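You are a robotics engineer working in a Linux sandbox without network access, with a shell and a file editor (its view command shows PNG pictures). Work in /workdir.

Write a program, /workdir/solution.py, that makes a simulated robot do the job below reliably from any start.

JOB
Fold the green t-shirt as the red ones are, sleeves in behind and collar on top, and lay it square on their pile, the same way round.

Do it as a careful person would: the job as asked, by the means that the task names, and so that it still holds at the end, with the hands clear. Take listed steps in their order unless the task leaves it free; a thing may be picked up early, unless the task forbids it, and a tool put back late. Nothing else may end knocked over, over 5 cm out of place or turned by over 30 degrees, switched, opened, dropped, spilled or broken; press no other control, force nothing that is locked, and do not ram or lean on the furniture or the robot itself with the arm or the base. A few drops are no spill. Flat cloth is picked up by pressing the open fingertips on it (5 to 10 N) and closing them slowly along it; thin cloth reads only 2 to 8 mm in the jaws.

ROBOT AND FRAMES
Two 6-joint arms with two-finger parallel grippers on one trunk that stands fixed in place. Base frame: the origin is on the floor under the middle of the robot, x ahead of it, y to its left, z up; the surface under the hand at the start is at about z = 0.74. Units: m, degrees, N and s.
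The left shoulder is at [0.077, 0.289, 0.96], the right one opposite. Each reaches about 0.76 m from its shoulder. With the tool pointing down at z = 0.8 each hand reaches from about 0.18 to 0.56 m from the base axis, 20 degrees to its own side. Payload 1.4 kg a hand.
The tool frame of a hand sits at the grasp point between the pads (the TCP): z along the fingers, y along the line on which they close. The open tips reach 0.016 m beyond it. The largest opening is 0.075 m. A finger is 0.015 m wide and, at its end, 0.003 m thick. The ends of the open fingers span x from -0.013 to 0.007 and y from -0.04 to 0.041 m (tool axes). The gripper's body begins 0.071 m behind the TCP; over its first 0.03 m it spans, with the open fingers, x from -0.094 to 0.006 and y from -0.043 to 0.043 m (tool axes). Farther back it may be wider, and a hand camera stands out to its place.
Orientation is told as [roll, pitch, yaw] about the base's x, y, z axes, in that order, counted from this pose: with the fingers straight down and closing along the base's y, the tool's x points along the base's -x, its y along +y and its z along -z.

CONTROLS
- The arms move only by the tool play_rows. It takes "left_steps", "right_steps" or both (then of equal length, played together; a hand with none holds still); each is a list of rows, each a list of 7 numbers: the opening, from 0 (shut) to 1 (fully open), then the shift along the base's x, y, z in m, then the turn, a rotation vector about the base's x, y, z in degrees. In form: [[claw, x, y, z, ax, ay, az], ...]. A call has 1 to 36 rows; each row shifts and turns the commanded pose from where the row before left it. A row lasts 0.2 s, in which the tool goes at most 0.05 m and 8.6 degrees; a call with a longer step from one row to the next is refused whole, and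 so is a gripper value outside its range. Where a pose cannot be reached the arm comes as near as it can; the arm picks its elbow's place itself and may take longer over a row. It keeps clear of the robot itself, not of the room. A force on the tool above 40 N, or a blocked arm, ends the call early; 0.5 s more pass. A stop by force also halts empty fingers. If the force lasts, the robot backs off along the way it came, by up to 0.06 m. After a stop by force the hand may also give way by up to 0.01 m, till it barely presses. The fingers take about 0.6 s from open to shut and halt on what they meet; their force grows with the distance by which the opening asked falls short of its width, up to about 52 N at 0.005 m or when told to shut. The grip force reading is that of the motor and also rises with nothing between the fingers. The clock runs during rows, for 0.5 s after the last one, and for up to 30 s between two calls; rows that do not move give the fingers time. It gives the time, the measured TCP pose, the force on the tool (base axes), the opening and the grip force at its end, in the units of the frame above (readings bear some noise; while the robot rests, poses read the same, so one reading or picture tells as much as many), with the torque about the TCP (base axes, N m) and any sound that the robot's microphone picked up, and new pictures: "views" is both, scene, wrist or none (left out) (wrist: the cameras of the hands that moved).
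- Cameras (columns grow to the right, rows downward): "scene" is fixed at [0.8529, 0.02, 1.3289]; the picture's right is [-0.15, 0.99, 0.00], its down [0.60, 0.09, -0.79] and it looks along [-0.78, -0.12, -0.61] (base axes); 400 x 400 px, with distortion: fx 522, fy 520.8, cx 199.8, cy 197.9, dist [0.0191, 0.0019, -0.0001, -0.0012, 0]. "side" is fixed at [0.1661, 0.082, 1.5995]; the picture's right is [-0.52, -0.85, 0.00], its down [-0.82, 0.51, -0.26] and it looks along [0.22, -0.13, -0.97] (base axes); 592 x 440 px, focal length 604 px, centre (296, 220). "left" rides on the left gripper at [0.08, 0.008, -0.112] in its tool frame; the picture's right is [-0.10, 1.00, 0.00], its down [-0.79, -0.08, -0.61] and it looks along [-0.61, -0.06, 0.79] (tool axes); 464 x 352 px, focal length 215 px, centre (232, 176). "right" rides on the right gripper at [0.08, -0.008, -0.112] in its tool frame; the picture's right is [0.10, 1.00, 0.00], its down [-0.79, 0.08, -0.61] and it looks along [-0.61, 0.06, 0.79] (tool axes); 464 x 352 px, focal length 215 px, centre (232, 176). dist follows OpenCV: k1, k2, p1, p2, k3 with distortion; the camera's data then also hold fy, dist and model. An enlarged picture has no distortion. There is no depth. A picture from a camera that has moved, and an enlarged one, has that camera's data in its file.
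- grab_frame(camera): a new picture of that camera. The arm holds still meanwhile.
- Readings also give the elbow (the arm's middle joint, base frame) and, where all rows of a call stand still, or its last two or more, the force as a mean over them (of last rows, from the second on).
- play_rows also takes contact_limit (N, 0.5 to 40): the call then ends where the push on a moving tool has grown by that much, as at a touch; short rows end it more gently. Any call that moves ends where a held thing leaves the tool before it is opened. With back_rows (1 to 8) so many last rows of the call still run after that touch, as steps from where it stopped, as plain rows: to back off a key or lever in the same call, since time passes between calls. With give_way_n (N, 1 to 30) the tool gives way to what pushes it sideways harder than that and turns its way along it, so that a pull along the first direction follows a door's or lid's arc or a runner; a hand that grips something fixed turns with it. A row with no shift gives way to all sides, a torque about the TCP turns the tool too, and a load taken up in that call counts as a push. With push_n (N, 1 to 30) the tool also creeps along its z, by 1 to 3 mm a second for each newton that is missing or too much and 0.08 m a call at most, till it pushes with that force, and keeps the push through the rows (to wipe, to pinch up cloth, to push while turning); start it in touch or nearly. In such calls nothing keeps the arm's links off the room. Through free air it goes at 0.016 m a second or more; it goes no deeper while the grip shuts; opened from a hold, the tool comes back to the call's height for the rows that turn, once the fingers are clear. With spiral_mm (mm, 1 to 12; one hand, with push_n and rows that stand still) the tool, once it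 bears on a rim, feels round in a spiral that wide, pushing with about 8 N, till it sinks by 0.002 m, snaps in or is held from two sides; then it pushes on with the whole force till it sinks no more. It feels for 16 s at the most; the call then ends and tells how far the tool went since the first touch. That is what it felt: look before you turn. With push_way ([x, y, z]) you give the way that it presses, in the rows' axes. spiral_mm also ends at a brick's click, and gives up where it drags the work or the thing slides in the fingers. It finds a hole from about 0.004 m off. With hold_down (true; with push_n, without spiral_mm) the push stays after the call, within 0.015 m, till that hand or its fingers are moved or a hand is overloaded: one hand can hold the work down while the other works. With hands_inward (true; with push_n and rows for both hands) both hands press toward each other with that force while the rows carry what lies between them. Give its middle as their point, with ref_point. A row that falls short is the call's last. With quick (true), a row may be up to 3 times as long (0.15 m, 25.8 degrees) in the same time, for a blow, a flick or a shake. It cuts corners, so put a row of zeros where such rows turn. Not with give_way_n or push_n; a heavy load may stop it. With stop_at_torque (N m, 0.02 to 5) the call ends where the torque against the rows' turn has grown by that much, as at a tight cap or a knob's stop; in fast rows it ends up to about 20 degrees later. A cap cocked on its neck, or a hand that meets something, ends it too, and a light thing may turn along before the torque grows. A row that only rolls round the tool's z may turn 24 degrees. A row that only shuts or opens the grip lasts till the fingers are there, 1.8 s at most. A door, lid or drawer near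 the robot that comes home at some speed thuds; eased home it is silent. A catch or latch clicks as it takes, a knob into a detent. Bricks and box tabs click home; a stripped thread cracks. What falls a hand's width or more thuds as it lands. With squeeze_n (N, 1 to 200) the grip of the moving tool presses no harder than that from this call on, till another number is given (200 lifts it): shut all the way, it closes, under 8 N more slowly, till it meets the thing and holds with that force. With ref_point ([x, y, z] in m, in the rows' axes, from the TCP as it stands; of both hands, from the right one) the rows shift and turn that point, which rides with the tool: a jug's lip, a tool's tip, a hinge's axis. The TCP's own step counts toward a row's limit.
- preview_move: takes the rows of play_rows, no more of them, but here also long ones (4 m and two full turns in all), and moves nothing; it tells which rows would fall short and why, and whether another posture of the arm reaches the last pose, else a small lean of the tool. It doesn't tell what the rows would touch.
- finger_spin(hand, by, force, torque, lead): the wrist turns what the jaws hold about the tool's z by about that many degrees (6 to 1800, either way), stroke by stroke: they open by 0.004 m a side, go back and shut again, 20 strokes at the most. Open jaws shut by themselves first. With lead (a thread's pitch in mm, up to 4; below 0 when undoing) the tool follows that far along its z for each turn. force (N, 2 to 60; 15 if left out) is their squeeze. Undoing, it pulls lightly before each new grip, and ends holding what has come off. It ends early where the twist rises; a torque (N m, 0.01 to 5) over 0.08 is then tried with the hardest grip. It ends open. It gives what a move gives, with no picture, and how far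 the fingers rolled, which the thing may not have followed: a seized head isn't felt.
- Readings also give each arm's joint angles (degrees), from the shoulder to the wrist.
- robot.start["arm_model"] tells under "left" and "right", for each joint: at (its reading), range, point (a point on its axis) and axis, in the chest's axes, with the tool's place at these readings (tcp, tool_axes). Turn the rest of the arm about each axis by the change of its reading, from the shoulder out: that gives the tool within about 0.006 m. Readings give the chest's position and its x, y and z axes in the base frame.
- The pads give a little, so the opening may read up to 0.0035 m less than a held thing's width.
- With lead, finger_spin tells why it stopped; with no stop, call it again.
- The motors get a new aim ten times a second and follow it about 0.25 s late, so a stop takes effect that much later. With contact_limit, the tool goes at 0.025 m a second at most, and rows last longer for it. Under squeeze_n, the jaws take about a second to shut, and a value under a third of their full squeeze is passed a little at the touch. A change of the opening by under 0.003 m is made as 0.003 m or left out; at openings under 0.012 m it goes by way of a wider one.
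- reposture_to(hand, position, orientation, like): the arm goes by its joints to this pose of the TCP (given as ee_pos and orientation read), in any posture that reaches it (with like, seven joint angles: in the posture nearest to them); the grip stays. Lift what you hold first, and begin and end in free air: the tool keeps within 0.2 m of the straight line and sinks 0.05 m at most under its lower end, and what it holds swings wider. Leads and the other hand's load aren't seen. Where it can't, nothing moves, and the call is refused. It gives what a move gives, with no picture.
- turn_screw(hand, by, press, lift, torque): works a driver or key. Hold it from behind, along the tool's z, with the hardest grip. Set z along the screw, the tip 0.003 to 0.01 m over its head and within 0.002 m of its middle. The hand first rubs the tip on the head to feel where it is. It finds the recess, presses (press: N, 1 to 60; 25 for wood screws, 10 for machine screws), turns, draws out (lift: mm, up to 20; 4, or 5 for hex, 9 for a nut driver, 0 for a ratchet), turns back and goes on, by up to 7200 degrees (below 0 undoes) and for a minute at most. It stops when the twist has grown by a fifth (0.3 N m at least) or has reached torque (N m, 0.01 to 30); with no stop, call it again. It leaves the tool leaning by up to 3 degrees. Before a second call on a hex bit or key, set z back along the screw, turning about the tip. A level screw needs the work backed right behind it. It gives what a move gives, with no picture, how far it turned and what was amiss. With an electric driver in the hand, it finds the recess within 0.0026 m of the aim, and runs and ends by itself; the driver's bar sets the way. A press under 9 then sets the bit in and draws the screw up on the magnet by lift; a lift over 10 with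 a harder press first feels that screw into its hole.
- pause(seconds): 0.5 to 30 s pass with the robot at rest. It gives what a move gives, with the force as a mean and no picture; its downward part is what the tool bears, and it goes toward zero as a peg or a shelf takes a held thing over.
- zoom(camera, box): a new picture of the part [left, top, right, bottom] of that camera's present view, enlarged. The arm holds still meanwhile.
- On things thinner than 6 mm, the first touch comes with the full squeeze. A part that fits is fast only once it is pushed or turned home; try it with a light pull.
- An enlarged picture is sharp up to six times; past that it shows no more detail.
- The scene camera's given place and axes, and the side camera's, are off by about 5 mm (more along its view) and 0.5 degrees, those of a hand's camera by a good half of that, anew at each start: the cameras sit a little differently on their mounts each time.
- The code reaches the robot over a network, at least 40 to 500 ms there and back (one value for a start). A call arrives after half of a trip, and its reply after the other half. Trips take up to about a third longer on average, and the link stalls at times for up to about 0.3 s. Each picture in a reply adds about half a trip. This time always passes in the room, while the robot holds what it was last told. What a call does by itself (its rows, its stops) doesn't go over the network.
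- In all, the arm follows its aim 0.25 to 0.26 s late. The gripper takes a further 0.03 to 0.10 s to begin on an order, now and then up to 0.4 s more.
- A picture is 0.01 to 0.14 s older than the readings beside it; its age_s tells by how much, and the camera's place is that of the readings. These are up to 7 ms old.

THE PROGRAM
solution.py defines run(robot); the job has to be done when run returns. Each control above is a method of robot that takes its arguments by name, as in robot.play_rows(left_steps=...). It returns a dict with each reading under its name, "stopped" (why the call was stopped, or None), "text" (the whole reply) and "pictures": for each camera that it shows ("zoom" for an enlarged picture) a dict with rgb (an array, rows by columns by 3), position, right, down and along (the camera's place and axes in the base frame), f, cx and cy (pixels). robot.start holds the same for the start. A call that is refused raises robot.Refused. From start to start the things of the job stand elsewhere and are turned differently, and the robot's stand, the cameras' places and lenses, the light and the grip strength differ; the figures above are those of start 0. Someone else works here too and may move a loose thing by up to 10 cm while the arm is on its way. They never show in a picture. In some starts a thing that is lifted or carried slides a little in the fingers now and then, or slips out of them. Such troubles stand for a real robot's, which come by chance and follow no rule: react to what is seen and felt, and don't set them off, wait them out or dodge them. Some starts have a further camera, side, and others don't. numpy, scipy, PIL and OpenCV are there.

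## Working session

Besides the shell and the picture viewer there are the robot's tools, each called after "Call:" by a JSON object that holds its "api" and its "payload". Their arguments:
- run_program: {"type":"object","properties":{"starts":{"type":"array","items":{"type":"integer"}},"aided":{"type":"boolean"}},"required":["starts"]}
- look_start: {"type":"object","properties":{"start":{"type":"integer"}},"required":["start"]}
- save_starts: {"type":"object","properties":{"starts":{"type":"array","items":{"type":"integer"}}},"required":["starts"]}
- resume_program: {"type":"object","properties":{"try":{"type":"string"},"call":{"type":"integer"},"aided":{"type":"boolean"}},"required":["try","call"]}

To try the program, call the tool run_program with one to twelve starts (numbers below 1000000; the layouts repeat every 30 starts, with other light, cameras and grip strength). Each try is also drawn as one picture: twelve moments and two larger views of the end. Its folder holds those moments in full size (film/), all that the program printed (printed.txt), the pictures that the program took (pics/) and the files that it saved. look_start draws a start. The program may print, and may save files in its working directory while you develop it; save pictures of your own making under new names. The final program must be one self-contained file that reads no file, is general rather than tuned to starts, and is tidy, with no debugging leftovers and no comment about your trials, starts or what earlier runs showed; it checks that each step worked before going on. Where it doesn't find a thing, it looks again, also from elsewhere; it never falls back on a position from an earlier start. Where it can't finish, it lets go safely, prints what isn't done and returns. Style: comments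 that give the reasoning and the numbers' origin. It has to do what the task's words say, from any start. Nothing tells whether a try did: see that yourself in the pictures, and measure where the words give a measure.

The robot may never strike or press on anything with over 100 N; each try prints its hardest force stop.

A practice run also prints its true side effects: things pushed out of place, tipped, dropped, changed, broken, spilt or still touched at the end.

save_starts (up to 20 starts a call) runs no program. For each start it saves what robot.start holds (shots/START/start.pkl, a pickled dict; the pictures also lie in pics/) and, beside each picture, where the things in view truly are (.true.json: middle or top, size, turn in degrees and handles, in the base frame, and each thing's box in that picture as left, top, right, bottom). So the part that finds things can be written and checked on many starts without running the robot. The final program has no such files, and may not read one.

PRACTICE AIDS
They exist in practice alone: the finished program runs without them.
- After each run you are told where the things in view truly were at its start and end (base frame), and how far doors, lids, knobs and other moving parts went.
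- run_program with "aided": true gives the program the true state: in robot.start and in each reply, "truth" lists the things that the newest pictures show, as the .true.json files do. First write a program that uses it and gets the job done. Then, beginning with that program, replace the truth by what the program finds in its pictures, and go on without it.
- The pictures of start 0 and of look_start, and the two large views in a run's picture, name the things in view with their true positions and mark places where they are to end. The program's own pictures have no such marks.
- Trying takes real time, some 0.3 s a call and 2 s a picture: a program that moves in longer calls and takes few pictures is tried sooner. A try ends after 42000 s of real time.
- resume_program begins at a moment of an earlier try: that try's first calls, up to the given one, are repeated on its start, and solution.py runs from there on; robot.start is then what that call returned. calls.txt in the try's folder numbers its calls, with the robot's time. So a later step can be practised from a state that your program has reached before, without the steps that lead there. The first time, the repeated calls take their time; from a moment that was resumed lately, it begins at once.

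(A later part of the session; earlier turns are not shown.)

```bash
cd /workdir; cat src/f_job.py | sed -n 1,420p
```

```text
# ---------------------------------------------------------------- the job

NEAREST = 0.27      # closer to the robot than this, a hand at the table would meet its platform
INSET = 0.021       # a corner is pinched this far inside its tip, where it is wider than the jaws
EDGE_OPENING = 0.55     # 41 mm: one finger lands beside the edge and pushes all its layers into the jaws
FOLD_LINE = 0.088   # the side folds lie this far from the middle
STRIP_WIDTH = 0.189 # between the two side folds, with the cloth that their rounded edges take up
ALONE = 0.022       # one hand alone folds a cone and not a line, and has to go this much farther
SLEEVE_ROOT = np.array([0.362, 0.155])      # just inside the shoulder's edge, in line with the side seam
FOLDED = np.array([0.229, 0.189])           # a folded red shirt, from its fold to its collar's tips and across
SIGNS = ((1, "+"), (-1, "-"))
FOLDED_AFTER = ("half", "across", "pile", "nudge")      # the steps after which the shirt is folded up
UNFOLDED = "isn't folded and on the pile"
CHEST = np.array([-0.035, -0.009])          # where its print shows, from its middle
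SEAT = np.array([0.006, -0.003])            # where its middle shows on the pile, whose Box lacks the collars' fine tips
HITCH = np.array([0.012, 0.02])             # the folded shirt is drawn this far inside a corner of its fold
SIDE_HITCH = np.array([0.065, 0.012])       # or of its open end, where the lower half stops 4 cm short
OVER = [0.02, 1]  # DEV
# Arcs for folding: the way gone and the height, as shares of the whole way. A side comes
# down early and is drawn flat; the collar's end stays up, or it would drag the rest along.
FLAP_ARC = [(0.07, 0.2), (0.2, 0.34), (0.38, 0.4), (0.58, 0.32), (0.76, 0.16), (0.9, 0.04), (1, 0)]
HALF_ARC = [((1 - math.cos(a)) / 2, 0.225 * math.sin(a)) for a in np.radians([30, 60, 90, 120, 150, 180])]


class Lay:
    """A way to lay the shirt down, as measured in top views: u runs from the held edge along the cloth, v to the left.
    The cloth hangs `drop` from hands that are `span` apart, the right one `lead` ahead, and comes to lie
    within the outline `cloth`. `needs` is what the next steps must get at: one of the hands, at one of the places,
    so far from its shoulder. `firm` says how bad it is if cloth hangs over the table's edge."""

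    def __init__(self, drop, span, cloth, needs, lead=0, firm=1):
        self.drop, self.span, self.cloth, self.needs, self.lead, self.firm = drop, span, cloth, needs, lead, firm

    def site(self, table, pile):
        """The best place and turn for this lay, and how far its needs fall short there. Each bound costs the square
        of what it is passed by; where all can be kept, the lay is straight ahead and close to the robot."""
        x, y, yaw = (g.ravel() for g in np.meshgrid(np.arange(NEAREST, 0.4, 0.005), np.arange(-0.35, 0.35, 0.01), np.arange(-50, 51, 2)))
        along = np.c_[np.cos(np.radians(yaw)), np.sin(np.radians(yaw))]
        centre = np.c_[x + self.span / 2 * np.abs(along[:, 1]), y]

        def place(u, v):
            return centre + u * along + v * turned(along, 90)

        def over(length):
            return length.clip(0)**2

        def stretch(hand, point, most):
            return over(norm(point - SHOULDER[hand][:2]) - most) + over(NEAREST - point[:, 0])

        cloth = np.array([place(*p) for p in np.linspace(self.cloth, np.roll(self.cloth, 1, 0), 3, endpoint=False).reshape(-1, 2)])
        to_pile = -pile.depth(cloth).max(0)
        # When both pinch next, the left hand has to keep 17 cm beside the right arm, and both well inside the table's edge.
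        pinches = np.array([place(*places[0]) for _, places, _ in self.needs[:2]])
        left, right = pinches - SHOULDER["right"][:2]
        faults = over(0.17 - (left * turned(unit(right), 90)).sum(1)) + over(0.035 - table.depth(pinches).min(0))
        faults += over(0.03 - to_pile) + self.firm / 10 * over(-table.depth(cloth).min(0))
        faults += sum(np.min([stretch(hand, place(*p), most) for hand in hands for p in places], 0) for hands, places, most in self.needs)
        run = sum(stretch(hand, place(self.drop, side * self.span / 2), 0.75) for hand, side in SIDE.items())
        k = (faults + 0.1 * run + 0.02 * over(0.105 - to_pile) + 1e-5 * (x + 3 * y**2 + (yaw / 30)**2)).argmin()
        return Box(centre[k], float(yaw[k]), (0, 0)), math.sqrt(faults[k])


# A hand pinches up to 0.66 m from its shoulder and lets go up to 0.75 m from it; 4 cm are kept to spare. Where
# the fingers must close one way, the place given is that of the wrist, 12 cm behind the tilted tips.
# The first lay may come down as a rope, which would slide off the table if it lay within 7 cm of the edge.
LAYS = {"spread": Lay(0.33, 0.48, [(-0.015, 0.25), (0.29, 0.1), (0.25, -0.26), (-0.015, -0.25), (-0.07, 0)],
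                      [(["left"], [(0.27, 0.08)], 0.62), (["right"], [(0.23, -0.18)], 0.62)]),
        "hem": Lay(0.42, 0.27, [(-0.03, 0.15), (0.335, 0.236), (0.43, 0), (0.335, -0.236), (-0.03, -0.15)],
                   [(["left"], [(-0.01, -0.14)], 0.62), (["right"], [(0.305, -0.21)], 0.62)]),
        "side": Lay(0.42, 0.33, [(0, 0.26), (0.3, 0.26), (0.44, -0.16), (0.17, -0.26), (0, -0.2), (-0.03, 0)],
                    [(["left"], [(0.155, 0.195)], 0.5), (["right"], [(0.3, -0.15)], 0.62)], lead=0.06),
        "over": Lay(0.33, 0.35, [(-0.025, 0.21), (0.1, 0.26), (0.24, 0.21), (0.33, -0.14), (0.1, -0.26), (-0.025, -0.21)],
                    [(HANDS, [(0.195, 0.185)], 0.62), (HANDS, [(0.315, -0.105)], 0.62),
                     (["left"], [(0.01, -0.09), (0.16, -0.09)], 0.55), (["right"], [(0.01, -0.32), (0.16, -0.32)], 0.55),
                     (["left"], [(0.01, 0.11)], 0.71), (["right"], [(0.01, 0.11)], 0.71)], firm=10)}


class Lane(Box):
    """The hands' way for a Lay whose held edge is to end at `centre`, with the cloth toward `yaw` from it."""

    def __init__(self, centre, yaw, lay):
        super().__init__(centre, yaw, (0, 0))
        self.lay, self.runs = lay, dict.fromkeys(HANDS, lay.drop + 0.06)

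    def line(self, gone, width):
        """The point midway between the hands, and how far their line is turned because one has a shorter run."""
        left, right = (min(self.runs[hand], (self.lay.drop + 0.06) * (1 - gone)) for hand in HANDS)
        return self.world([(left + right) / 2, 0]), math.degrees(math.atan2(right - left, width))

    def stations(self, points, span):
        """From the points up to the top, and from there down, for hands `span` apart."""
        start, across = (points["left"] + points["right"]) / 2, points["left"] - points["right"]
        lead, high = self.lay.lead, self.lay.drop + 0.035
        width = math.sqrt(max(span**2 - lead**2, 0.01))
        square = wrap(self.yaw + 90 - heading(across))
        peak, fan = self.line(0, width)
        up, down = {}, {}
        for hand, side in SIDE.items():
            def station(centre, fan, z, share, width, slope):
                (along, rise), turn = way(slope), (square + fan) * share
                ahead = -side * lead / 2 * share * at(-along * way(self.yaw), rise)
                return at(centre + side * width / 2 * way(heading(across) + turn), TABLE + z) + ahead, turn, UPRIGHT
            up[hand] = [(at(points[hand], TABLE + 0.06), 0, UPRIGHT),
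                        station(start + 0.25 * (peak - start), fan, 0.17, 0.4, min(norm(across), width), 90),
                        station(start + 0.65 * (peak - start), fan, 0.1 + 0.55 * high, 0.85, width - 0.03, 90),
                        station(peak, fan, high, 1, width + 0.015, 90)]
            down[hand] = [station(*self.line(gone, width), 0.009 + (high - 0.009) * left, 1, width + more, slope)
                          for gone, left, more, slope in ((0.05, 0.88, 0.012, 90), (0.25, 0.66, 0.012, 75), (0.5, 0.42, 0.012, 55),
                                                          (0.75, 0.2, 0.008, 35), (0.9, 0.06, 0.003, 15), (1, 0, -0.002, 0))]
        return up, down

    def shorten(self, rig, points, span):
        """Takes as much off each hand's run as its arm is too short for, with a centimetre to spare."""
        while min(self.runs.values()) > 0.2:
            short = {hand for wide in (span, span + 0.06) for hand, up in self.stations(points, wide)[0].items()
                     if rig.reach(hand, up[-1][0] + at(0.01 * way(self.yaw), 0), self.yaw) is None}
            if not short:
                break
            self.runs = {hand: min(run - 0.01 * (hand in short), self.runs[OTHER[hand]] + 0.11) for hand, run in self.runs.items()}


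class Flap:
    """A Grip on an edge that is to be folded over to `end`. On the way the hand turns by `turn`
    and its tips swing back by `lean`; with `stroke` it draws the cloth flat as it leaves."""

    def __init__(self, grip, end, turn=0, lean=0, stroke=False):
        self.grip, self.end, self.turn, self.lean, self.stroke = grip, end, turn, lean, stroke


def mirrored(edge, xy, along, slack, height):
    """Where a point beyond the far fold belongs once that is made; `edge` is the near fold. It is
    drawn taut `along` the fold, and left short by `slack` so as not to drag the shirt."""
    u, v = edge.local(xy)
    return at(edge.world([u + along, 2 * STRIP_WIDTH - v + slack]), TABLE + height)


def axle_for(hitch):
    """Cloth drawn by one point follows as a trailer does: there is a point beyond its
    middle that only ever moves toward the hitch. For a flat load their distances from
    the middle multiply to the square of the load's mean radius, here 78 mm."""
    middle = np.array([0.005, 0])      # the sleeves lie toward the collar
    return middle - unit(hitch - middle) * 0.078**2 / norm(hitch - middle)


def trailed(box, hitch, pull):
    """Where a Box comes to lie when its hitch is drawn straight on by `pull`."""
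    rod = hitch - axle_for(hitch)
    off = math.radians(wrap(box.yaw + heading(rod) - heading(pull)))
    yaw = box.yaw + math.degrees(2 * math.atan(math.tan(off / 2) * math.exp(-norm(pull) / norm(rod))) - off)
    return Box(box.world(hitch) + pull - turned(hitch, yaw), yaw, box.size)


class Job(Bench):
    def __init__(self, robot):
        super().__init__(robot)
        self.history = []       # the steps done so far
        self.undone = UNFOLDED  # what is still wrong with the shirt, or None

    def lay_out(self):
        """Chooses the ground for each lay."""
        self.look_round()
        self.sites = {}
        for name, lay in LAYS.items():
            self.sites[name], short = lay.site(self.table, self.pile)
            trace("site", name, self.sites[name].centre, self.sites[name].yaw, round(short, 3))
            if short > 0.06:
                raise Trouble("too little of the table is within both arms' reach")
        self.touch_table(HANDS)
        self.bare_pile = self.pile      # as it was last seen without the green shirt
        self.history.append("start")

    def corner_grip(self, tip, yaw=None, stray=90, opening=OPENING):
        """A grip just inside a corner. After a miss the jaws go wider and close another way."""
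        inward, _ = self.top.inward(tip)
        yaw = (heading(inward) if yaw is None else yaw) + (0, 45, -45, 90)[self.misses % 4]
        xy = tip + (INSET + 0.003 * min(self.misses, 2)) * inward
        if self.top.z > PILE_TOP:       # cloth that overhangs the pile has nothing to be pressed against
            xy = self.pile.world(np.clip(self.pile.local(xy), 0.012 - self.pile.size / 2, self.pile.size / 2 - 0.012))
        return Grip(xy, yaw, stray, self.ground(xy), min(0.65, opening + 0.1 * self.misses))

    def ground(self, xy):
        return PILE_TOP if self.pile.depth(xy) > -0.02 else TABLE

    def lay(self, spots, points, span, lane):
        """Lifts the held cloth, draws it taut and lays it toward the robot, so that the table drags it flat."""
        rig = self.rig
        up, down = lane.stations(points, span)
        self.carry(spots, up, 0.3)
        for _ in range(6):
            told, got = (norm(rig.tip("left", q["left"]) - rig.tip("right", q["right"]))
                         for q in (rig.aim, {hand: rig.posture(hand) for hand in HANDS}))
            trace("stretch", round(told, 3), round(got, 3), [float(rig.width(h)) for h in HANDS])
            span += 0.03
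            wider = {hand: way[-1:] for hand, way in lane.stations(points, span)[0].items()}
            if told - got > 0.02 or not all(rig.holds(hand) and self.route(spots[hand], wider[hand])[0] is not None for hand in HANDS):
                break
            self.carry(spots, wider, 0.15)
        taut = lane.stations(points, got)[1]
        if all(q is not None for hand in HANDS for q in self.route(spots[hand], taut[hand])):
            down = taut
        self.carry(spots, down, 0.24)
        self.let_go(spots, down, -0.012 * way(lane.yaw))

    def lanes(self, name, points, span):
        """The Lane at the site of a lay, and one a little farther out."""
        site = self.sites[name]
        for more in (0, 0.025):
            lane = Lane(site.world([more, 0]), site.yaw, LAYS[name])
            lane.shorten(self.rig, points, span)
            trace("lane", lane.centre, lane.yaw, {h: round(r, 2) for h, r in lane.runs.items()})
            yield lane

    def pinch_and_lay(self, name, grips, span):
        points = {hand: grip.xy for hand, grip in grips.items()}
        for lane in self.lanes(name, points, span):
            up, down = lane.stations(points, span)
            spots = self.plan(grips, {hand: up[hand] + down[hand] for hand in HANDS})
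            if spots:
                self.pinch(spots)
                self.lay(spots, points, span, lane)
                return True
        trace("no plan", points)
        return False

    def tips(self, lie):
        """Places to hang the shirt from, best first. A sleeve is best of all."""
        top, last = self.top, self.last()
        reach = norm(top.rim - top.grid.xy[top.shirt].mean(0))
        tips = top.rim[[k for k in np.argsort(-reach) if reach[k] >= np.roll(reach, 8 - k)[:17].max()]]
        if last in FOLDED_AFTER and top.printed.any():
            # By its fold, where the print is, the shirt would stay folded.
            tips = tips[np.argsort(-norm(tips - top.grid.xy[top.printed].mean(0)))]
        elif last != "start":
            # The near tips were held last and would give the same lay again; the far ones hung lowest.
            tips = tips[np.argsort(-self.site().local(tips)[:, 0])]
        # Of the sleeves, the one on the right as seen from the front leads to the shirt's lying face up.
        sleeves = [lie.sleeve_tip(side) for side, sign in (SIGNS[::-1] if lie.print_shows() > 0.001 else SIGNS)
                   if lie.merit > 0.5 and lie.shows("sleeve" + sign, "shoulder" + sign) > 0.5]
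        if last == "strip":
            sleeves = [top.rim.mean(0) + 0.1 * way(self.site().yaw - 90)]     # they lie on top, halfway to the collar
        tips = [tip for tip in sleeves if tip is not None] + list(tips)
        # Every second time that this hasn't led on to folding, the next tip has its turn.
        vain = list(itertools.takewhile("over".__ne__, reversed(self.history))).count("spread")
        return np.roll(tips, -(vain // 2 % 3 + self.misses // 2), axis=0)

    def trail(self, tips):
        """Hangs the shirt from a tip and trails it out on the table, toward the right. Gives the trail's direction, and
        the right hand's Spot, as that keeps hold of the tip; the left hand serves where only it gets there, and lets go."""
        site = self.sites["spread"]
        far, *ends = site.world([[0.25, 0.11], *([u, -0.27] for u in (0.03, 0.06, 0.09, 0.12))])
        near = SHOULDER["right"][:2] + 0.62 * unit(far - SHOULDER["right"][:2])
        holding, laying = (0.42, 0.3, 0.21, 0.15, 0.1), (0.42, 0.3, 0.19, 0.09, 0.012)
        ways = [("right", far, ends[0], holding),
                ("left", far, next((p for p in ends if self.table.depth(p) > 0.04), ends[-1]), laying),
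                ("right", near, ends[0], holding)]
        for (hand, high, end, heights), tip in [pair for some in (tips[:1], tips[1:3], tips[3:]) for pair in itertools.product(ways, some)]:
            grip = self.corner_grip(tip)
            up = [at(grip.xy, grip.z + 0.08), at((grip.xy + high) / 2, TABLE + 0.3), at(high, TABLE + 0.53)]
            down = [at(high + (end - high) * gone, TABLE + z) for gone, z in zip((0.1, 0.25, 0.5, 0.75, 1), heights)]
            # High up the tips have to point outward. They swing out early, so that the elbow needn't straighten and brake.
            up, down = ([(p, 0, np.interp(p[2] - TABLE, [0.12, 0.3, 0.53], [0, 48, 92]) * unit((p - SHOULDER[hand])[:2])) for p in points] for points in (up, down))
            spots = self.plan({hand: grip}, {hand: up + down})
            if spots:
                break
        else:
            raise Trouble("the shirt lies out of reach")
        self.pinch(spots)
        self.carry(spots, {hand: up}, 0.19)
        self.carry(spots, {hand: down}, 0.27)
        if hand == "left":
            self.let_go(spots, {hand: down}, 0.012 * unit(end - high))
        return Box(end, heading(end - high), (0, 0)), {} if hand == "left" else spots

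    def spread(self, tips):
        """Trails the shirt out by a tip, takes what hung lowest too and lays it down by both.
        Below a sleeve hangs the other sleeve or the opposite hem corner, and both lay the shirt open."""
        trail, held = self.trail(tips)
        ground = Box(trail.world([-0.31, 0]), trail.yaw, (0.38, 0.26)) if held else Box(trail.world([-0.23, 0]), trail.yaw, (0.54, 0.26))
        for self.misses in range(3):
            top = self.look(area(ground), ["left"] if held else HANDS, tag="trail", whole=not held)
            if held and not self.rig.holds("right") or not len(top.rim):
                raise Trouble("the shirt has slipped out")
            rim = trail.local(top.rim)
            low = top.rim[(norm(rim) * (rim[:, 0] < 0)).argmax()]
            grips = {"left": self.corner_grip(low)} | ({} if held else {"right": self.corner_grip(top.rim[norm(top.rim - low).argmax()])})
            points = {"right": trail.centre} | {hand: grip.xy for hand, grip in grips.items()}
            span = min(0.42, norm(low - points["right"]))
            lane = next(self.lanes("spread", points, span))
            spots = self.plan(grips, {hand: lane.stations(points, span)[0][hand][:1] for hand in grips})
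            if not spots:
                break
            try:
                self.pinch(spots)
            except Miss as miss:
                trace("MISS", miss)
                continue
            self.lay(held | spots, points, span, lane)
            return True
        raise Trouble("the shirt's other end can't be taken")

    def lay_by_sleeves(self, lie):
        """Lays the shirt down again by both sleeves, if it has come down aslant with its collar away from the robot."""
        site, tips = self.sites["spread"], [lie.sleeve_tip(side) for side in (1, -1)]
        if any(tip is None for tip in tips) or norm(tips[0] - tips[1]) < 0.3 or abs(wrap(lie.yaw - site.yaw)) > 90:
            return False
        tips.sort(key=lambda tip: -site.local(tip)[1])
        return self.pinch_and_lay("spread", {hand: self.corner_grip(tip) for hand, tip in zip(HANDS, tips)}, 0.42)

    def lay_by_side(self, lie):
        """Lays the shirt across, with its collar to the right, by the hem corner and the sleeve of one side.
        The sleeve's tip may leave a pleat across the chest, and is far to reach; its root is the other choice."""
        found = []
        for side, sign in SIGNS:
            place = SLEEVE_ROOT * [1, side]
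            fit = lie.near(place)
            # Where a lay has left a pleat across the chest, each end needs its own fit.
            upper = fit if self.last() in ("hem", "side") and fit.share > 0.52 else lie
            hem, tip = lie.hem_corner(side), upper.sleeve_tip(side)
            if hem is None or tip is None or lie.shows("side" + sign) < 0.2:
                continue
            # With the collar to the right, side 1 is the far one; brought near, it turns the shirt over.
            face_up = (lie.print_shows() > 0.001) != (side > 0)
            if upper.shows("sleeve" + sign) + upper.shows("shoulder" + sign, "neck" + sign) > 0.45 and 0.21 < norm(hem - tip) < 0.42:
                bad = max(self.top.inward(hem)[1], self.top.inward(tip)[1]) - face_up
                found.append((bad, hem, self.corner_grip(tip), 0.325))
                if fit.share > 0.6:
                    root = Grip(fit.world(place), fit.yaw + 90 + 28 * side, 45, opening=EDGE_OPENING)
                    found.append((bad + 0.3 * (-1)**self.repeats("side"), hem, root, 0.335))
        for bad, hem, grip, span in sorted(found, key=lambda option: option[0]):
            trace("side", round(bad, 2), hem, grip.xy, span)
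            grips = {"left": self.corner_grip(hem, heading(grip.xy - hem), opening=EDGE_OPENING), "right": grip}
            if self.pinch_and_lay("side", grips, span):
                return True
        return False

    def lay_by_hem(self, lie):
        corners = [lie.hem_corner(side) for side in (1, -1)]
        if any(p is None for p in corners) or lie.shows("hem+", "hem-") + lie.shows("side+", "side-") < 0.7:
            return False
        # With side 1 in the left hand, the shirt comes down with the same face up.
        pairs = (corners, corners[::-1]) if lie.print_shows() > 0.001 else (corners[::-1], corners)
        along = heading(corners[0] - corners[1])
        return any(self.pinch_and_lay("hem", {hand: self.corner_grip(corner, along, opening=EDGE_OPENING) for hand, corner in zip(HANDS, pair)}, 0.27)
                   for pair in pairs if pair[0][1] > pair[1][1] - 0.1)

    def turn_over(self, lie):
        """Turns the face-up shirt over by one of its fold lines, so that the side beyond falls on its back."""
        places = {"left": np.array([0.016, FOLD_LINE + 0.022]), "right": np.array([0.382, FOLD_LINE + 0.005])}
        if abs(wrap(lie.yaw + 90 - self.sites["side"].yaw)) > 35 or lie.print_shows() < 0.001:
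            return False
        fits = {hand: lie.near(place) for hand, place in places.items()}
        points = {hand: fits[hand].world(place) for hand, place in places.items()}
        span = norm(points["left"] - points["right"])
        trace("turn_over?", round(lie.print_shows(), 4), [round(float(f.share), 2) for f in fits.values()], round(span, 3), points)
        if min(fit.share for fit in fits.values()) < 0.78 or span < 0.27:
            return False
        # The hem is open. One finger goes down beside it, so that front and back are both pushed into
        # the jaws, where they read 3 mm or more; the front alone reads 2 mm.
        grips = {"left": Grip(points["left"], fits["left"].yaw + 90, 15, opening=EDGE_OPENING, least=0.0026 if self.misses < 2 else 0.001),
                 "right": Grip(points["right"], fits["right"].yaw, 90)}
        return self.pinch_and_lay("over", grips, 0.345)

    def fold(self, flaps, arc):
        """Carries Flaps (hand -> Flap) over an arc and lets them go. The arc is given as
        pairs of the way gone and the height, both as shares of the whole way."""
        grips = {hand: flap.grip for hand, flap in flaps.items()}
        chords = {hand: flap.end[:2] - flap.grip.xy for hand, flap in flaps.items()}
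        travel = unit(sum(chords.values()))

        def arcs(starts):
            return {hand: [(at(starts[hand].xy + chords[hand] * gone, TABLE + (flap.end[2] - TABLE) * min(1, 0.4 + 2 * gone) + norm(chords[hand]) * high),
                            flap.turn * min(1, gone * 1.2), flap.grip.tilt * way(flap.grip.yaw) - travel * flap.lean * max(0, gone * 1.5 - 0.5))
                           for gone, high in arc]
                    for hand, flap in flaps.items()}
        spots = self.plan(grips, arcs(grips))
        if not spots:
            trace("no plan", {h: g.xy for h, g in grips.items()})
            return False
        self.pinch(spots)
        stations = arcs(spots)
        if any(q is None for hand, spot in spots.items() for q in self.route(spot, stations[hand])):
            stations = arcs(grips)
        self.carry(spots, stations, 0.14)
        trace("folded", {h: (self.rig.tip(h), flaps[h].end, float(self.rig.width(h))) for h in spots})
        snap(self.rig, "fold", ("scene", "side") + tuple(spots))
        self.let_go(spots, stations, 0.03 * travel, [hand for hand, flap in flaps.items() if flap.stroke])
        return True

    def near_fold(self, lie):
        """The line of the first fold, as a Box with its origin at the hem; None if it isn't there or isn't straight."""
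        rim = lie.local(self.top.rim)
        near = rim[(turned(self.top.normals, -lie.yaw)[:, 1] < -0.9) & (rim[:, 0] > 0.04) & (rim[:, 0] < 0.37) & (rim[:, 1] < 0)]
        if len(near) < 40 or abs(wrap(lie.yaw + 90 - self.site().yaw)) > 30:
            return None
        slope, offset = np.polyfit(*near.T, 1)
        rough = np.std(near[:, 1] - offset - slope * near[:, 0])
        trace("near fold", round(offset, 3), round(offset + 0.4 * slope, 3), "rough", round(rough, 4))
        if rough > 0.005 or max(abs(offset + FOLD_LINE), abs(offset + 0.4 * slope + FOLD_LINE)) > 0.03:
            return None
        return Box(lie.world([0, offset]), lie.yaw + math.degrees(math.atan(slope)), (0, 0))

    def hem_flap(self, edge, corner, slack):
        """The far hem corner, taken by its side seam."""
        grip = Grip(corner.world([0.02, -0.016 - 0.003 * min(self.misses, 2)]), corner.yaw, 45, opening=EDGE_OPENING)
        return Flap(grip, mirrored(edge, grip.xy, -0.004, slack, 0.015), lean=40)

    def fold_far_side(self, lie):
        """Folds the far side and its sleeve onto the back, square to the near fold. Each is held by an edge, and
        the hand turns as that edge has to: the sleeve would otherwise go on pointing away, and end doubled back.
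        Where only one arm reaches that far, it takes the sleeve and leaves the hem corner for the next step."""
        edge, tip = self.near_fold(lie), lie.sleeve_tip(1)
        if edge is None or tip is None:
            return False
        hem = self.hem_flap(edge, Box(lie.near(HEM_CORNER).world(HEM_CORNER), lie.yaw, (0, 0)), 0.005)
        sleeve, flaps = Box(tip, lie.near(SLEEVE_TIP).yaw, (0, 0)), []
        cuff, shoulder = unit(CUFF - SLEEVE_TIP), unit(SHOULDER_SEAM - SLEEVE_TIP)
        for slack, (along, inward) in itertools.product((0.018, 0.018 - ALONE), ((cuff, shoulder), (shoulder, cuff))):
            xy, yaw = sleeve.world(0.018 * along + (0.013 + 0.003 * min(self.misses, 2)) * inward), sleeve.yaw + heading(along)
```

```bash
cd /workdir; cat src/f_job.py | sed -n 420,760p
```

```text
            xy, yaw = sleeve.world(0.018 * along + (0.013 + 0.003 * min(self.misses, 2)) * inward), sleeve.yaw + heading(along)
            flaps.append(Flap(Grip(xy, yaw, 30, opening=EDGE_OPENING, strict=0), mirrored(edge, xy, 0.004, slack, 0.025),
                              turn=2 * wrap(edge.yaw - yaw, 180), stroke=True))
        choices = [{"left": hem, "right": flap} for flap in flaps[:2]] + [{hand: flap} for flap in flaps[2:] for hand in HANDS]
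        return any(self.fold(choice, FLAP_ARC) for choice in choices)

    def fold_hem_corner(self, strip):
        """Folds in the far hem corner, if that still stands out from the strip."""
        edge = self.near_fold(Box(strip.world([0, FOLD_LINE] - strip.size / 2), strip.yaw, (0, 0)))
        if edge is None:
            return False
        rim = edge.local(self.top.rim)
        corner = rim[(rim @ [-0.6, 1]).argmax()]
        trace("hem corner", corner)
        if corner[0] > 0.05 or corner[1] < STRIP_WIDTH + 0.02:
            return False
        flap = self.hem_flap(edge, Box(edge.world(corner), edge.yaw, (0, 0)), 0.005 - ALONE)
        return any(self.fold({hand: flap}, FLAP_ARC) for hand in HANDS)

    def outline_box(self, yaw):
        """The rectangle that the folded shirt fills, turned about `yaw`; None if it has no four sides."""
        top = self.top
        off = wrap(np.degrees(np.arctan2(top.normals[:, 1], top.normals[:, 0])) - yaw, 90)
        box = Box(top.rim.mean(0), yaw + off[(np.abs(off[:, None] - off) < 8).sum(1).argmax()], (0, 0))
        for _ in range(4):
            rim, out = box.local(top.rim), turned(top.normals, -box.yaw)
            sides = [rim[out @ way(90 * k) > 0.9] for k in range(4)]
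            if min(map(len, sides)) < 8:
                return None
            ahead, left, behind, right = (np.median(side[:, k % 2]) for k, side in enumerate(sides))
            # The turn that fits all four sides best.
            along, beside = np.vstack([turned(side - side.mean(0), -90 * k - 90) for k, side in enumerate(sides)]).T
            box = Box(box.world([(ahead + behind) / 2, (left + right) / 2]), box.yaw + math.degrees(along @ beside / (along @ along)),
                      (ahead - behind, left - right))
        trace("box", box.centre, round(box.yaw, 1), box.size, "out", round(-box.depth(top.rim).min(), 3), "in", round(box.depth(top.rim).max(), 3), "creases", round(top.creases(box) * 1e4, 1))
        return box

    def fold_in_half(self, strip):
        """Folds the collar's end over to the hem by its two corners. They are only 15 cm
        apart, so each hand leans toward its own side and the two pass each other."""
        rim = strip.local(self.top.rim)
        end = rim[np.abs(rim[:, 0] - strip.size[0] / 2 + 0.05) < 0.02, 1]
        apart = max(0.14, np.ptp(end) - 0.026 - 0.008 * min(self.misses, 2))
        corners = [np.array([rim[np.abs(rim[:, 1] - v + 0.004 * np.sign(v)) < 0.006, 0].max(initial=0) - 0.011, v])
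                   for v in (end.min() + end.max()) / 2 + np.array([-apart, apart]) / 2]
        for short, pair, tilt in itertools.product((OVER[0], 0.04), (corners, corners[::-1])[::OVER[1]], (30, 36)):
            # The hands can't turn over with the cloth, which so runs on ahead of them in a bend. Stopping 2 cm short of the
            # hem then lets the collar's half cover it, as on the red shirts. Towing will shift that half to the far side.
            flaps = {hand: Flap(Grip(strip.world(corner), strip.yaw + 90 - 90 * SIDE[hand], 15, opening=0.45, tilt=tilt),
                                at(strip.world(corner * [-1, 1] + [short, -0.012]), TABLE + 0.045)) for hand, corner in zip(HANDS, pair)}
            if self.fold(flaps, HALF_ARC):
                return True
        return False

    def bundle(self):
        """The shirt folded in half, as a Box from the fold to the collar's tips, whose yaw points to the collar;
        None if it isn't. Where it has been lost on the way, the print tells that yaw: it lies toward the fold."""
        top = self.top
        printed = top.grid.xy[top.printed]
        if len(printed) * top.grid.step**2 < 0.002:
            return None
        box = self.outline_box(self.pile.yaw if top.z > PILE_TOP else self.site().yaw + 90 if self.last() == "half" else
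                               heading(top.grid.xy[top.shirt].mean(0) - printed.mean(0)))
        if box is None or not (0.16 < box.size[0] < 0.26 and 0.15 < box.size[1] < 0.23):
            return None
        # The outline lacks the last 5 mm of the collar's tips. On the table that end is still rolled
        # back from folding, and towing will draw it out to the length of the red shirts.
        tips = np.percentile(box.local(top.rim)[:, 0], 98) + 0.005 - box.size[0] / 2 if top.z > PILE_TOP else FOLDED[0] - box.size[0]
        return Box(box.world([tips / 2, 0]), wrap(box.yaw), box.size + [tips, 0])

    def look_at_pile(self):
        """Finds the pile anew. Under the green shirt only a shift of it shows, as red beyond its edges.
        A small one is the upper shirt's alone, and then the green one belongs midway between the two."""
        views = self.views_of(area(Box(self.pile.centre, self.pile.yaw, self.pile.size + 0.08)), ["right"])
        grid = Grid(self.pile.centre, 0.28, 0.002)
        top = TopView(views, grid, PILE_FACE, 2.5)
        if (self.pile.depth(grid.xy[top.shirt]) > -0.02).mean() < 0.05 if top.area else True:
            self.pile = self.bare_pile = find_pile(views, grid, PILE_FACE) or self.pile
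        else:
            bare = self.bare_pile
            red = bare.local(grid.xy[cv2.morphologyEx((top.red & ~top.shirt).astype(np.uint8), cv2.MORPH_OPEN, disc(2)) > 0])
            if len(red) > 200:
                low, high = np.percentile(red, [1, 99], axis=0)
                shift = (high - bare.size / 2 - 0.004).clip(0) + (low + bare.size / 2 + 0.004).clip(None, 0)
                shift -= np.clip(shift / 2, -0.01, 0.01)
                if norm(shift) > norm(bare.local(self.pile.centre)):
                    self.pile = Box(bare.world(shift), bare.yaw, bare.size)
        trace("pile", vars(self.pile), views=views, outline=self.pile.corners(), z=PILE_FACE)
        self.rig.block = self.pile, PILE_TOP
        return views

    def tow_path(self, bundle, hitch, straight):
        """Places and turns of the hitch that bring the folded shirt square onto the pile, the last part
        `straight`; a figure for how hard that way is on the cloth and the arm; and its sharpest pull to the side."""
        # Over a long way cloth gives in its plane, and swings into line as a trailer of half the length would.
        rod, line = 0.088, heading(hitch - axle_for(hitch))
        # The hand trails its aim and the cloth stretches, so that the aim lies a little beyond the pile's place. A far pile
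        # is reached through a tight bend, which leaves the shirt 6 degrees short of its turn and its middle 15 mm off.
        beyond = (0.012, -0.017) if norm(self.pile.centre - SHOULDER["right"][:2]) > 0.65 else (-0.003, -0.01)
        # The longer the way, the farther the cloth swings round: by 5 degrees for 20 cm.
        yaw = self.pile.yaw + np.interp(norm(self.pile.centre - bundle.centre), [0.56, 0.76], [-1.5, 3.5])
        axle, first, last = hitch - rod * way(line), way(bundle.yaw + line), way(yaw + line)
        end = self.pile.world(SEAT + beyond + hitch) - rod * last
        a, b, t = bundle.world(axle), end - straight * last, np.linspace(0, 1, 80)[:, None]
        curves = []
        for ahead, behind in itertools.product((0.03, 0.06, 0.1, 0.15, 0.2, 0.3, 0.4), repeat=2):
            p, q = a + ahead * first, b - behind * last
            track = (1 - t)**3 * a + 3 * t * (1 - t) * ((1 - t) * p + t * q) + t**3 * b
            facing = unit((1 - t)**2 * (p - a) + 2 * t * (1 - t) * (q - p) + t * t * (b - q))
            steer = math.degrees(math.atan(rod * (norm(np.diff(facing, axis=0)) / norm(np.diff(track, axis=0))).max()))
            places = np.vstack([track + rod * facing, end + rod * last])
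            # A gentle curve is best, unless it leads more than 0.68 m from the shoulder, where the hand lies flat.
            curves.append((steer + 400 * max(0, norm(places - SHOULDER["right"][:2]).max() - 0.68), steer, places, facing))
        effort, steer, places, facing = min(curves, key=lambda curve: curve[0])
        # The arm ends at 0.76 m, and has to cut across what lies beyond.
        out = places - SHOULDER["right"][:2]
        places = places - unit(out) * (norm(out) - 0.75).clip(0)[:, None]
        turns = [wrap(heading(v) - heading(first)) for v in (*facing, last)]
        gone = np.r_[0, np.cumsum(norm(np.diff(places, axis=0)))]
        stops = np.linspace(0, gone[-1], max(4, math.ceil(gone[-1] / 0.03)) + 1)
        return np.array([np.interp(stops, gone, x) for x in places.T]).T, np.interp(stops, gone, turns), effort - 130 * straight, steer

    def hitch_grip(self, bundle, hitch, stray=15):
        """A grip across the fold, or toward the collar across the side. With one finger beyond the edge,
        both halves come into the jaws; held by its top alone, the shirt would shear."""
        xy = bundle.world(hitch - 0.003 * min(self.misses, 2) * unit(hitch))
        return Grip(xy, bundle.yaw + 90 * (hitch[0] < 0), max(stray, 15 + 15 * min(self.misses, 2)), self.ground(xy) + 0.003, 0.6, strict=0.2)

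    def onto_pile(self, bundle):
        """Tows the folded shirt by a corner of its fold over the table and up onto the pile.
        Hung from one hand it would fall into a tent, and the other hand doesn't reach that far."""
        hitch = HITCH - bundle.size / 2
        grip = self.hitch_grip(bundle, hitch)
        paths = [self.tow_path(bundle, hitch, straight) for straight in (0.2, 0.17, 0.14, 0.11, 0.08, 0.04)]
        for places, turns, effort, steer in sorted(paths, key=lambda path: path[2]):
            trace("tow", [round(path[2]) for path in paths], round(effort), round(steer), norm(places - SHOULDER["right"][:2]).max().round(2))
            to_go = np.r_[np.cumsum(norm(np.diff(places, axis=0))[::-1])[::-1], 0]
            # Drawn low over the pile's edge, the cloth would take the pile along; the last stretch flattens it again.
            # Far out the hand lies so flat that it has to go higher too, for its camera's sake.
            heights = np.maximum.reduce([np.interp(to_go, [0, 0.03, 0.12, 0.2, 0.3, 0.4], [0.014, 0.02, 0.06, 0.06, 0.03, -0.017]) + PILE_TOP,
                                         np.interp(-self.pile.depth(places), [0.02, 0.12], [PILE_TOP + 0.042, TABLE]) * (to_go > 0.15),
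                                         np.interp(norm(places - SHOULDER["right"][:2]), [0.63, 0.72], [TABLE, TABLE + 0.07])])
            heights[0] = grip.z + 0.012
            stations = {"right": [(at(xy, z), turn, UPRIGHT) for xy, z, turn in zip(places, heights, turns)]}
            spots = steer < 70 and self.plan({"right": grip}, stations)
            if spots:
                break
        else:
            trace("no plan", grip.xy)
            return False
        self.pinch(spots)
        self.carry(spots, stations, 0.12)
        snap(self.rig, "tow", ("side", "right"))
        self.let_go(spots, stations, 0.015 * way(self.pile.yaw + heading(hitch)))
        return True

    def hand_across(self, bundle):
        """Tows the folded shirt with the left hand to where the right one can take it, 0.6 m from its shoulder."""
        hitch = HITCH - bundle.size / 2
        grip, line = self.hitch_grip(bundle, hitch), bundle.yaw + heading(hitch - axle_for(hitch))
        pulls = [SHOULDER["right"][:2] + 0.6 * way(yaw) - grip.xy for yaw in range(0, 70, 5)]
        pulls = [pull for pull in pulls if abs(wrap(heading(pull) - line)) < 45 and self.pile.depth(grip.xy + pull) < -0.06]
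        for pull in sorted(pulls, key=lambda pull: self.tow_path(trailed(bundle, hitch, pull), hitch, 0.08)[2]):
            turn = wrap(trailed(bundle, hitch, pull).yaw - bundle.yaw)
            stations = {"left": [(at(grip.xy + gone * pull, TABLE + z), gone * turn, UPRIGHT) for gone, z in ((0, 0.015), (0.2, 0.025), (0.8, 0.025), (1, 0.014))]}
            spots = self.plan({"left": grip}, stations)
            if spots:
                trace("across", pull, round(turn))
                self.pinch(spots)
                self.carry(spots, stations, 0.12)
                self.let_go(spots, stations, 0.015 * unit(pull))
                return True
        return False

    def askew(self, bundle):
        """How far each corner of the folded shirt is from the pile's corner, along and across."""
        return np.abs(self.pile.local(bundle.corners()) - Box(SEAT, 0, FOLDED).corners())

    def nudge(self, bundle):
        """Draws a corner a little way, if that sets the shirt squarer on the pile. Cloth can't be pushed, so the pull
        has to lead away from its middle. At the open end the layers may part, so that is the second choice."""
        def misfit(box):
            return (self.askew(box)**4).mean()**0.25

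        options = []
        for end, side in itertools.product((-1, 1), repeat=2):
            hitch = (bundle.size / 2 - (HITCH if end < 0 else SIDE_HITCH)) * [end, side]
            pulls = [pull for pull in area(Box((0, 0), 0, (0.09, 0.09)), 0.0041) if pull @ way(bundle.yaw + heading(hitch)) > 0.2 * norm(pull)]
            costs = [misfit(trailed(bundle, hitch, pull)) + 0.02 * norm(pull) + 0.002 * (end > 0) for pull in pulls]
            options.append((min(costs), hitch, pulls[np.argmin(costs)]))
        for (cost, hitch, pull), stray in itertools.product(sorted(options, key=lambda option: option[0]), (15, 45)):
            if cost > misfit(bundle) - 0.002 or self.pile.depth(bundle.world(hitch)) < -0.005:
                continue
            grip, after = self.hitch_grip(bundle, hitch, stray), trailed(bundle, hitch, pull)
            # The cloth stretches by some 5 mm before it slides.
            high = max(0.016, norm(pull) * 0.8)
            stations = {"right": [(at(grip.xy + gone * (pull + 0.005 * unit(pull)), PILE_TOP + z), gone * wrap(after.yaw - bundle.yaw), UPRIGHT)
                                  for gone, z in ((0, 0.008), (0.2, high), (0.7, high), (1, 0.013))]}
            spots = self.plan({"right": grip}, stations)
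            if spots:
                trace("nudge", hitch, pull, "expect", self.pile.local(after.centre), round(wrap(after.yaw - self.pile.yaw), 1))
                self.pinch(spots)
                self.carry(spots, stations, 0.06)
                self.let_go(spots, stations, 0.01 * unit(pull))
                return True
        return False

    def fault(self, bundle):
        """What keeps the shirt on the pile from being neat, or None. The task allows 25 mm
        in size and place and 15 mm of sticking out; some of that is kept for errors of sight."""
        top = self.top
        chest = bundle.local(top.grid.xy[top.printed]).mean(0)
        creases = top.creases(Box(bundle.world([-0.03, 0]), bundle.yaw, bundle.size - [0.06, 0]))     # short of the collar's own edge
        trace("lies", self.pile.local(bundle.centre), round(wrap(bundle.yaw - self.pile.yaw), 1), bundle.size, "askew", self.askew(bundle).max().round(3),
              "out", -bundle.depth(top.rim).min().round(3), "fill", (top.area / bundle.size.prod()).round(2), "chest", chest, "creases", round(creases * 1e4, 1))
        checks = {"isn't of the pile's size": (np.abs(bundle.size - FOLDED) > 0.023).any(),
                  "isn't square on the pile": self.askew(bundle).max() > 0.023,
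                  "sticks out": bundle.depth(top.rim).min() < -0.014 or top.area < 0.88 * bundle.size.prod(),
                  "has its collar out of place": (np.abs(chest - CHEST) > 0.025).any(),
                  "isn't smooth": creases > 0.0004}
        return next((text for text, found in checks.items() if found), None)

    def last(self):
        return self.history[-1]

    def site(self):
        """Where the last lay was made."""
        return self.sites[next((name for name in reversed(self.history) if name in LAYS), "spread")]

    def repeats(self, name):
        """How often in a row that step has been the last."""
        return len(list(itertools.takewhile(name.__eq__, reversed(self.history))))

    def attempt(self, name, step, *things):
        """Tries a step. It is noted unless it has left the shirt as it was: if it doesn't apply or misses the cloth."""
        done = True
        try:
            done = step(*things)
        except Miss:
            done = False
            self.misses += 1
            raise
        finally:
            if done:
                self.history.append(name)
                self.misses = 0
        return done

    def survey(self):
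        """Looks at the shirt where the last step has left it, and at the height of its edges there."""
        last = self.last()
        if last in ("pile", "nudge"):
            top = self.take_in(self.look_at_pile(), PILE_TOP + 0.013, tag="after_" + last)
            if top.area > 0.02 and self.pile.depth(top.rim.mean(0)) > 0:
                return top
        site = self.site()
        middle, size, z = {"start": (site.local(self.top.outline.mean(0)), (0.3, 0.3), 0.003),
                           "over": ((0.16, 0), (0.42, 0.5), 0.003),
                           "strip": ((0.1, 0), (0.3, 0.5), 0.007),
                           "half": ((0.1, 0.1), (0.3, 0.32), 0.015),
                           "across": ((0.14, -0.05), (0.34, 0.36), 0.015),
                           "pile": ((0.2, 0), (0.5, 0.52), 0.015)}.get(last, ((0.2, 0), (0.5, 0.52), 0.003))
        return self.look(area(Box(site.world(middle), site.yaw, size)), z=TABLE + z, tag="after_" + last)

    def advance(self, patient):
        """Looks at the shirt and does the next step; returns whether the job is over.
        As long as it is `patient`, it begins again with a shirt that hasn't come out neat."""
        if not self.history:
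            self.lay_out()
        last, before, top = self.last(), self.pile, self.survey()
        if not len(top.rim):
            raise Trouble("the shirt is nowhere to be seen")
        keen = self.misses < 4
        bundle = self.bundle() if last in FOLDED_AFTER else None
        if bundle and top.z > PILE_TOP:
            self.undone = self.fault(bundle)
            trace("fault", self.undone)
            amiss = self.askew(bundle).max() > 0.019
            # A pile that has come along with the shirt would only go on doing so.
            steady = last == "pile" or norm(self.pile.centre - before.centre) < 0.012
            if amiss and keen and steady and self.repeats("nudge") < 3 and self.attempt("nudge", self.nudge, bundle):
                return False
            if not (self.undone and patient):
                return True
        elif bundle and keen:
            self.look_at_pile()
            if self.attempt("pile", self.onto_pile, bundle) or self.repeats("across") < 2 and self.attempt("across", self.hand_across, bundle):
                return False
        self.undone = UNFOLDED
        strip = self.outline_box(self.site().yaw - 90) if last == "strip" and keen else None
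        if strip and self.repeats("strip") < 3 and self.attempt("strip", self.fold_hem_corner, strip):
            return False
        if strip and strip.size[0] > 0.395 and 0.16 < strip.size[1] < 0.212 and self.attempt("half", self.fold_in_half, strip):
            return False
        lie = find_lies(top)[0]
        trace("lie", round(lie.merit, 2), round(lie.yaw), round(top.area, 3))
        # Turned over neatly, the shirt shows 0.8 to 0.9 m of its flat rim. With much less, it is better laid out again.
        steps = [("strip", self.fold_far_side)] if last == "strip" or last == "over" and (lie.merit > 0.72 or not patient) else []
        steps += [("over", self.turn_over)]
        # A step that has been repeated without laying the shirt out gives way to the next.
        lays = [("side", self.lay_by_side)] * (self.repeats("side") < 3 + int(lie.merit > 0.8))
        lays += [("hem", self.lay_by_hem)] * (self.repeats("hem") < 2)
        sleeves = [("sleeves", self.lay_by_sleeves)] * (last == "spread")
        steps += sleeves + lays if lie.print_shows() > 0.001 else lays + sleeves
        if not (keen and lie.merit > 0.35 and top.area > 0.05 and any(self.attempt(name, step, lie) for name, step in steps)):
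            self.attempt("spread", self.spread, self.tips(lie))
        return False


def run(robot):
    """Folding takes eight steps if all goes well. Up to the 30th a poor result is
    begun again, which leaves 15 to bring the last attempt onto the pile."""
    job, troubles = Job(robot), []
    for step in range(45):
        if overdue(job): break  # DEV
        try:
            if job.advance(patient=step < 30):
                break
            troubles = []
        except Miss as miss:
            trace("MISS", miss)
            troubles = [miss]
            if job.misses == 9:
                break
        except (Trouble, robot.Refused) as trouble:
            trace("TROUBLE", trouble)
            troubles.append(trouble)
            job.stand_back()
            if len(troubles) == 4:
                break
    trace("END", job.undone)
    if job.undone:
        job.stand_back()
        print(f"Not done: the green shirt {job.undone}.", *(f"In the end, {trouble}." for trouble in troubles[-1:]))
```

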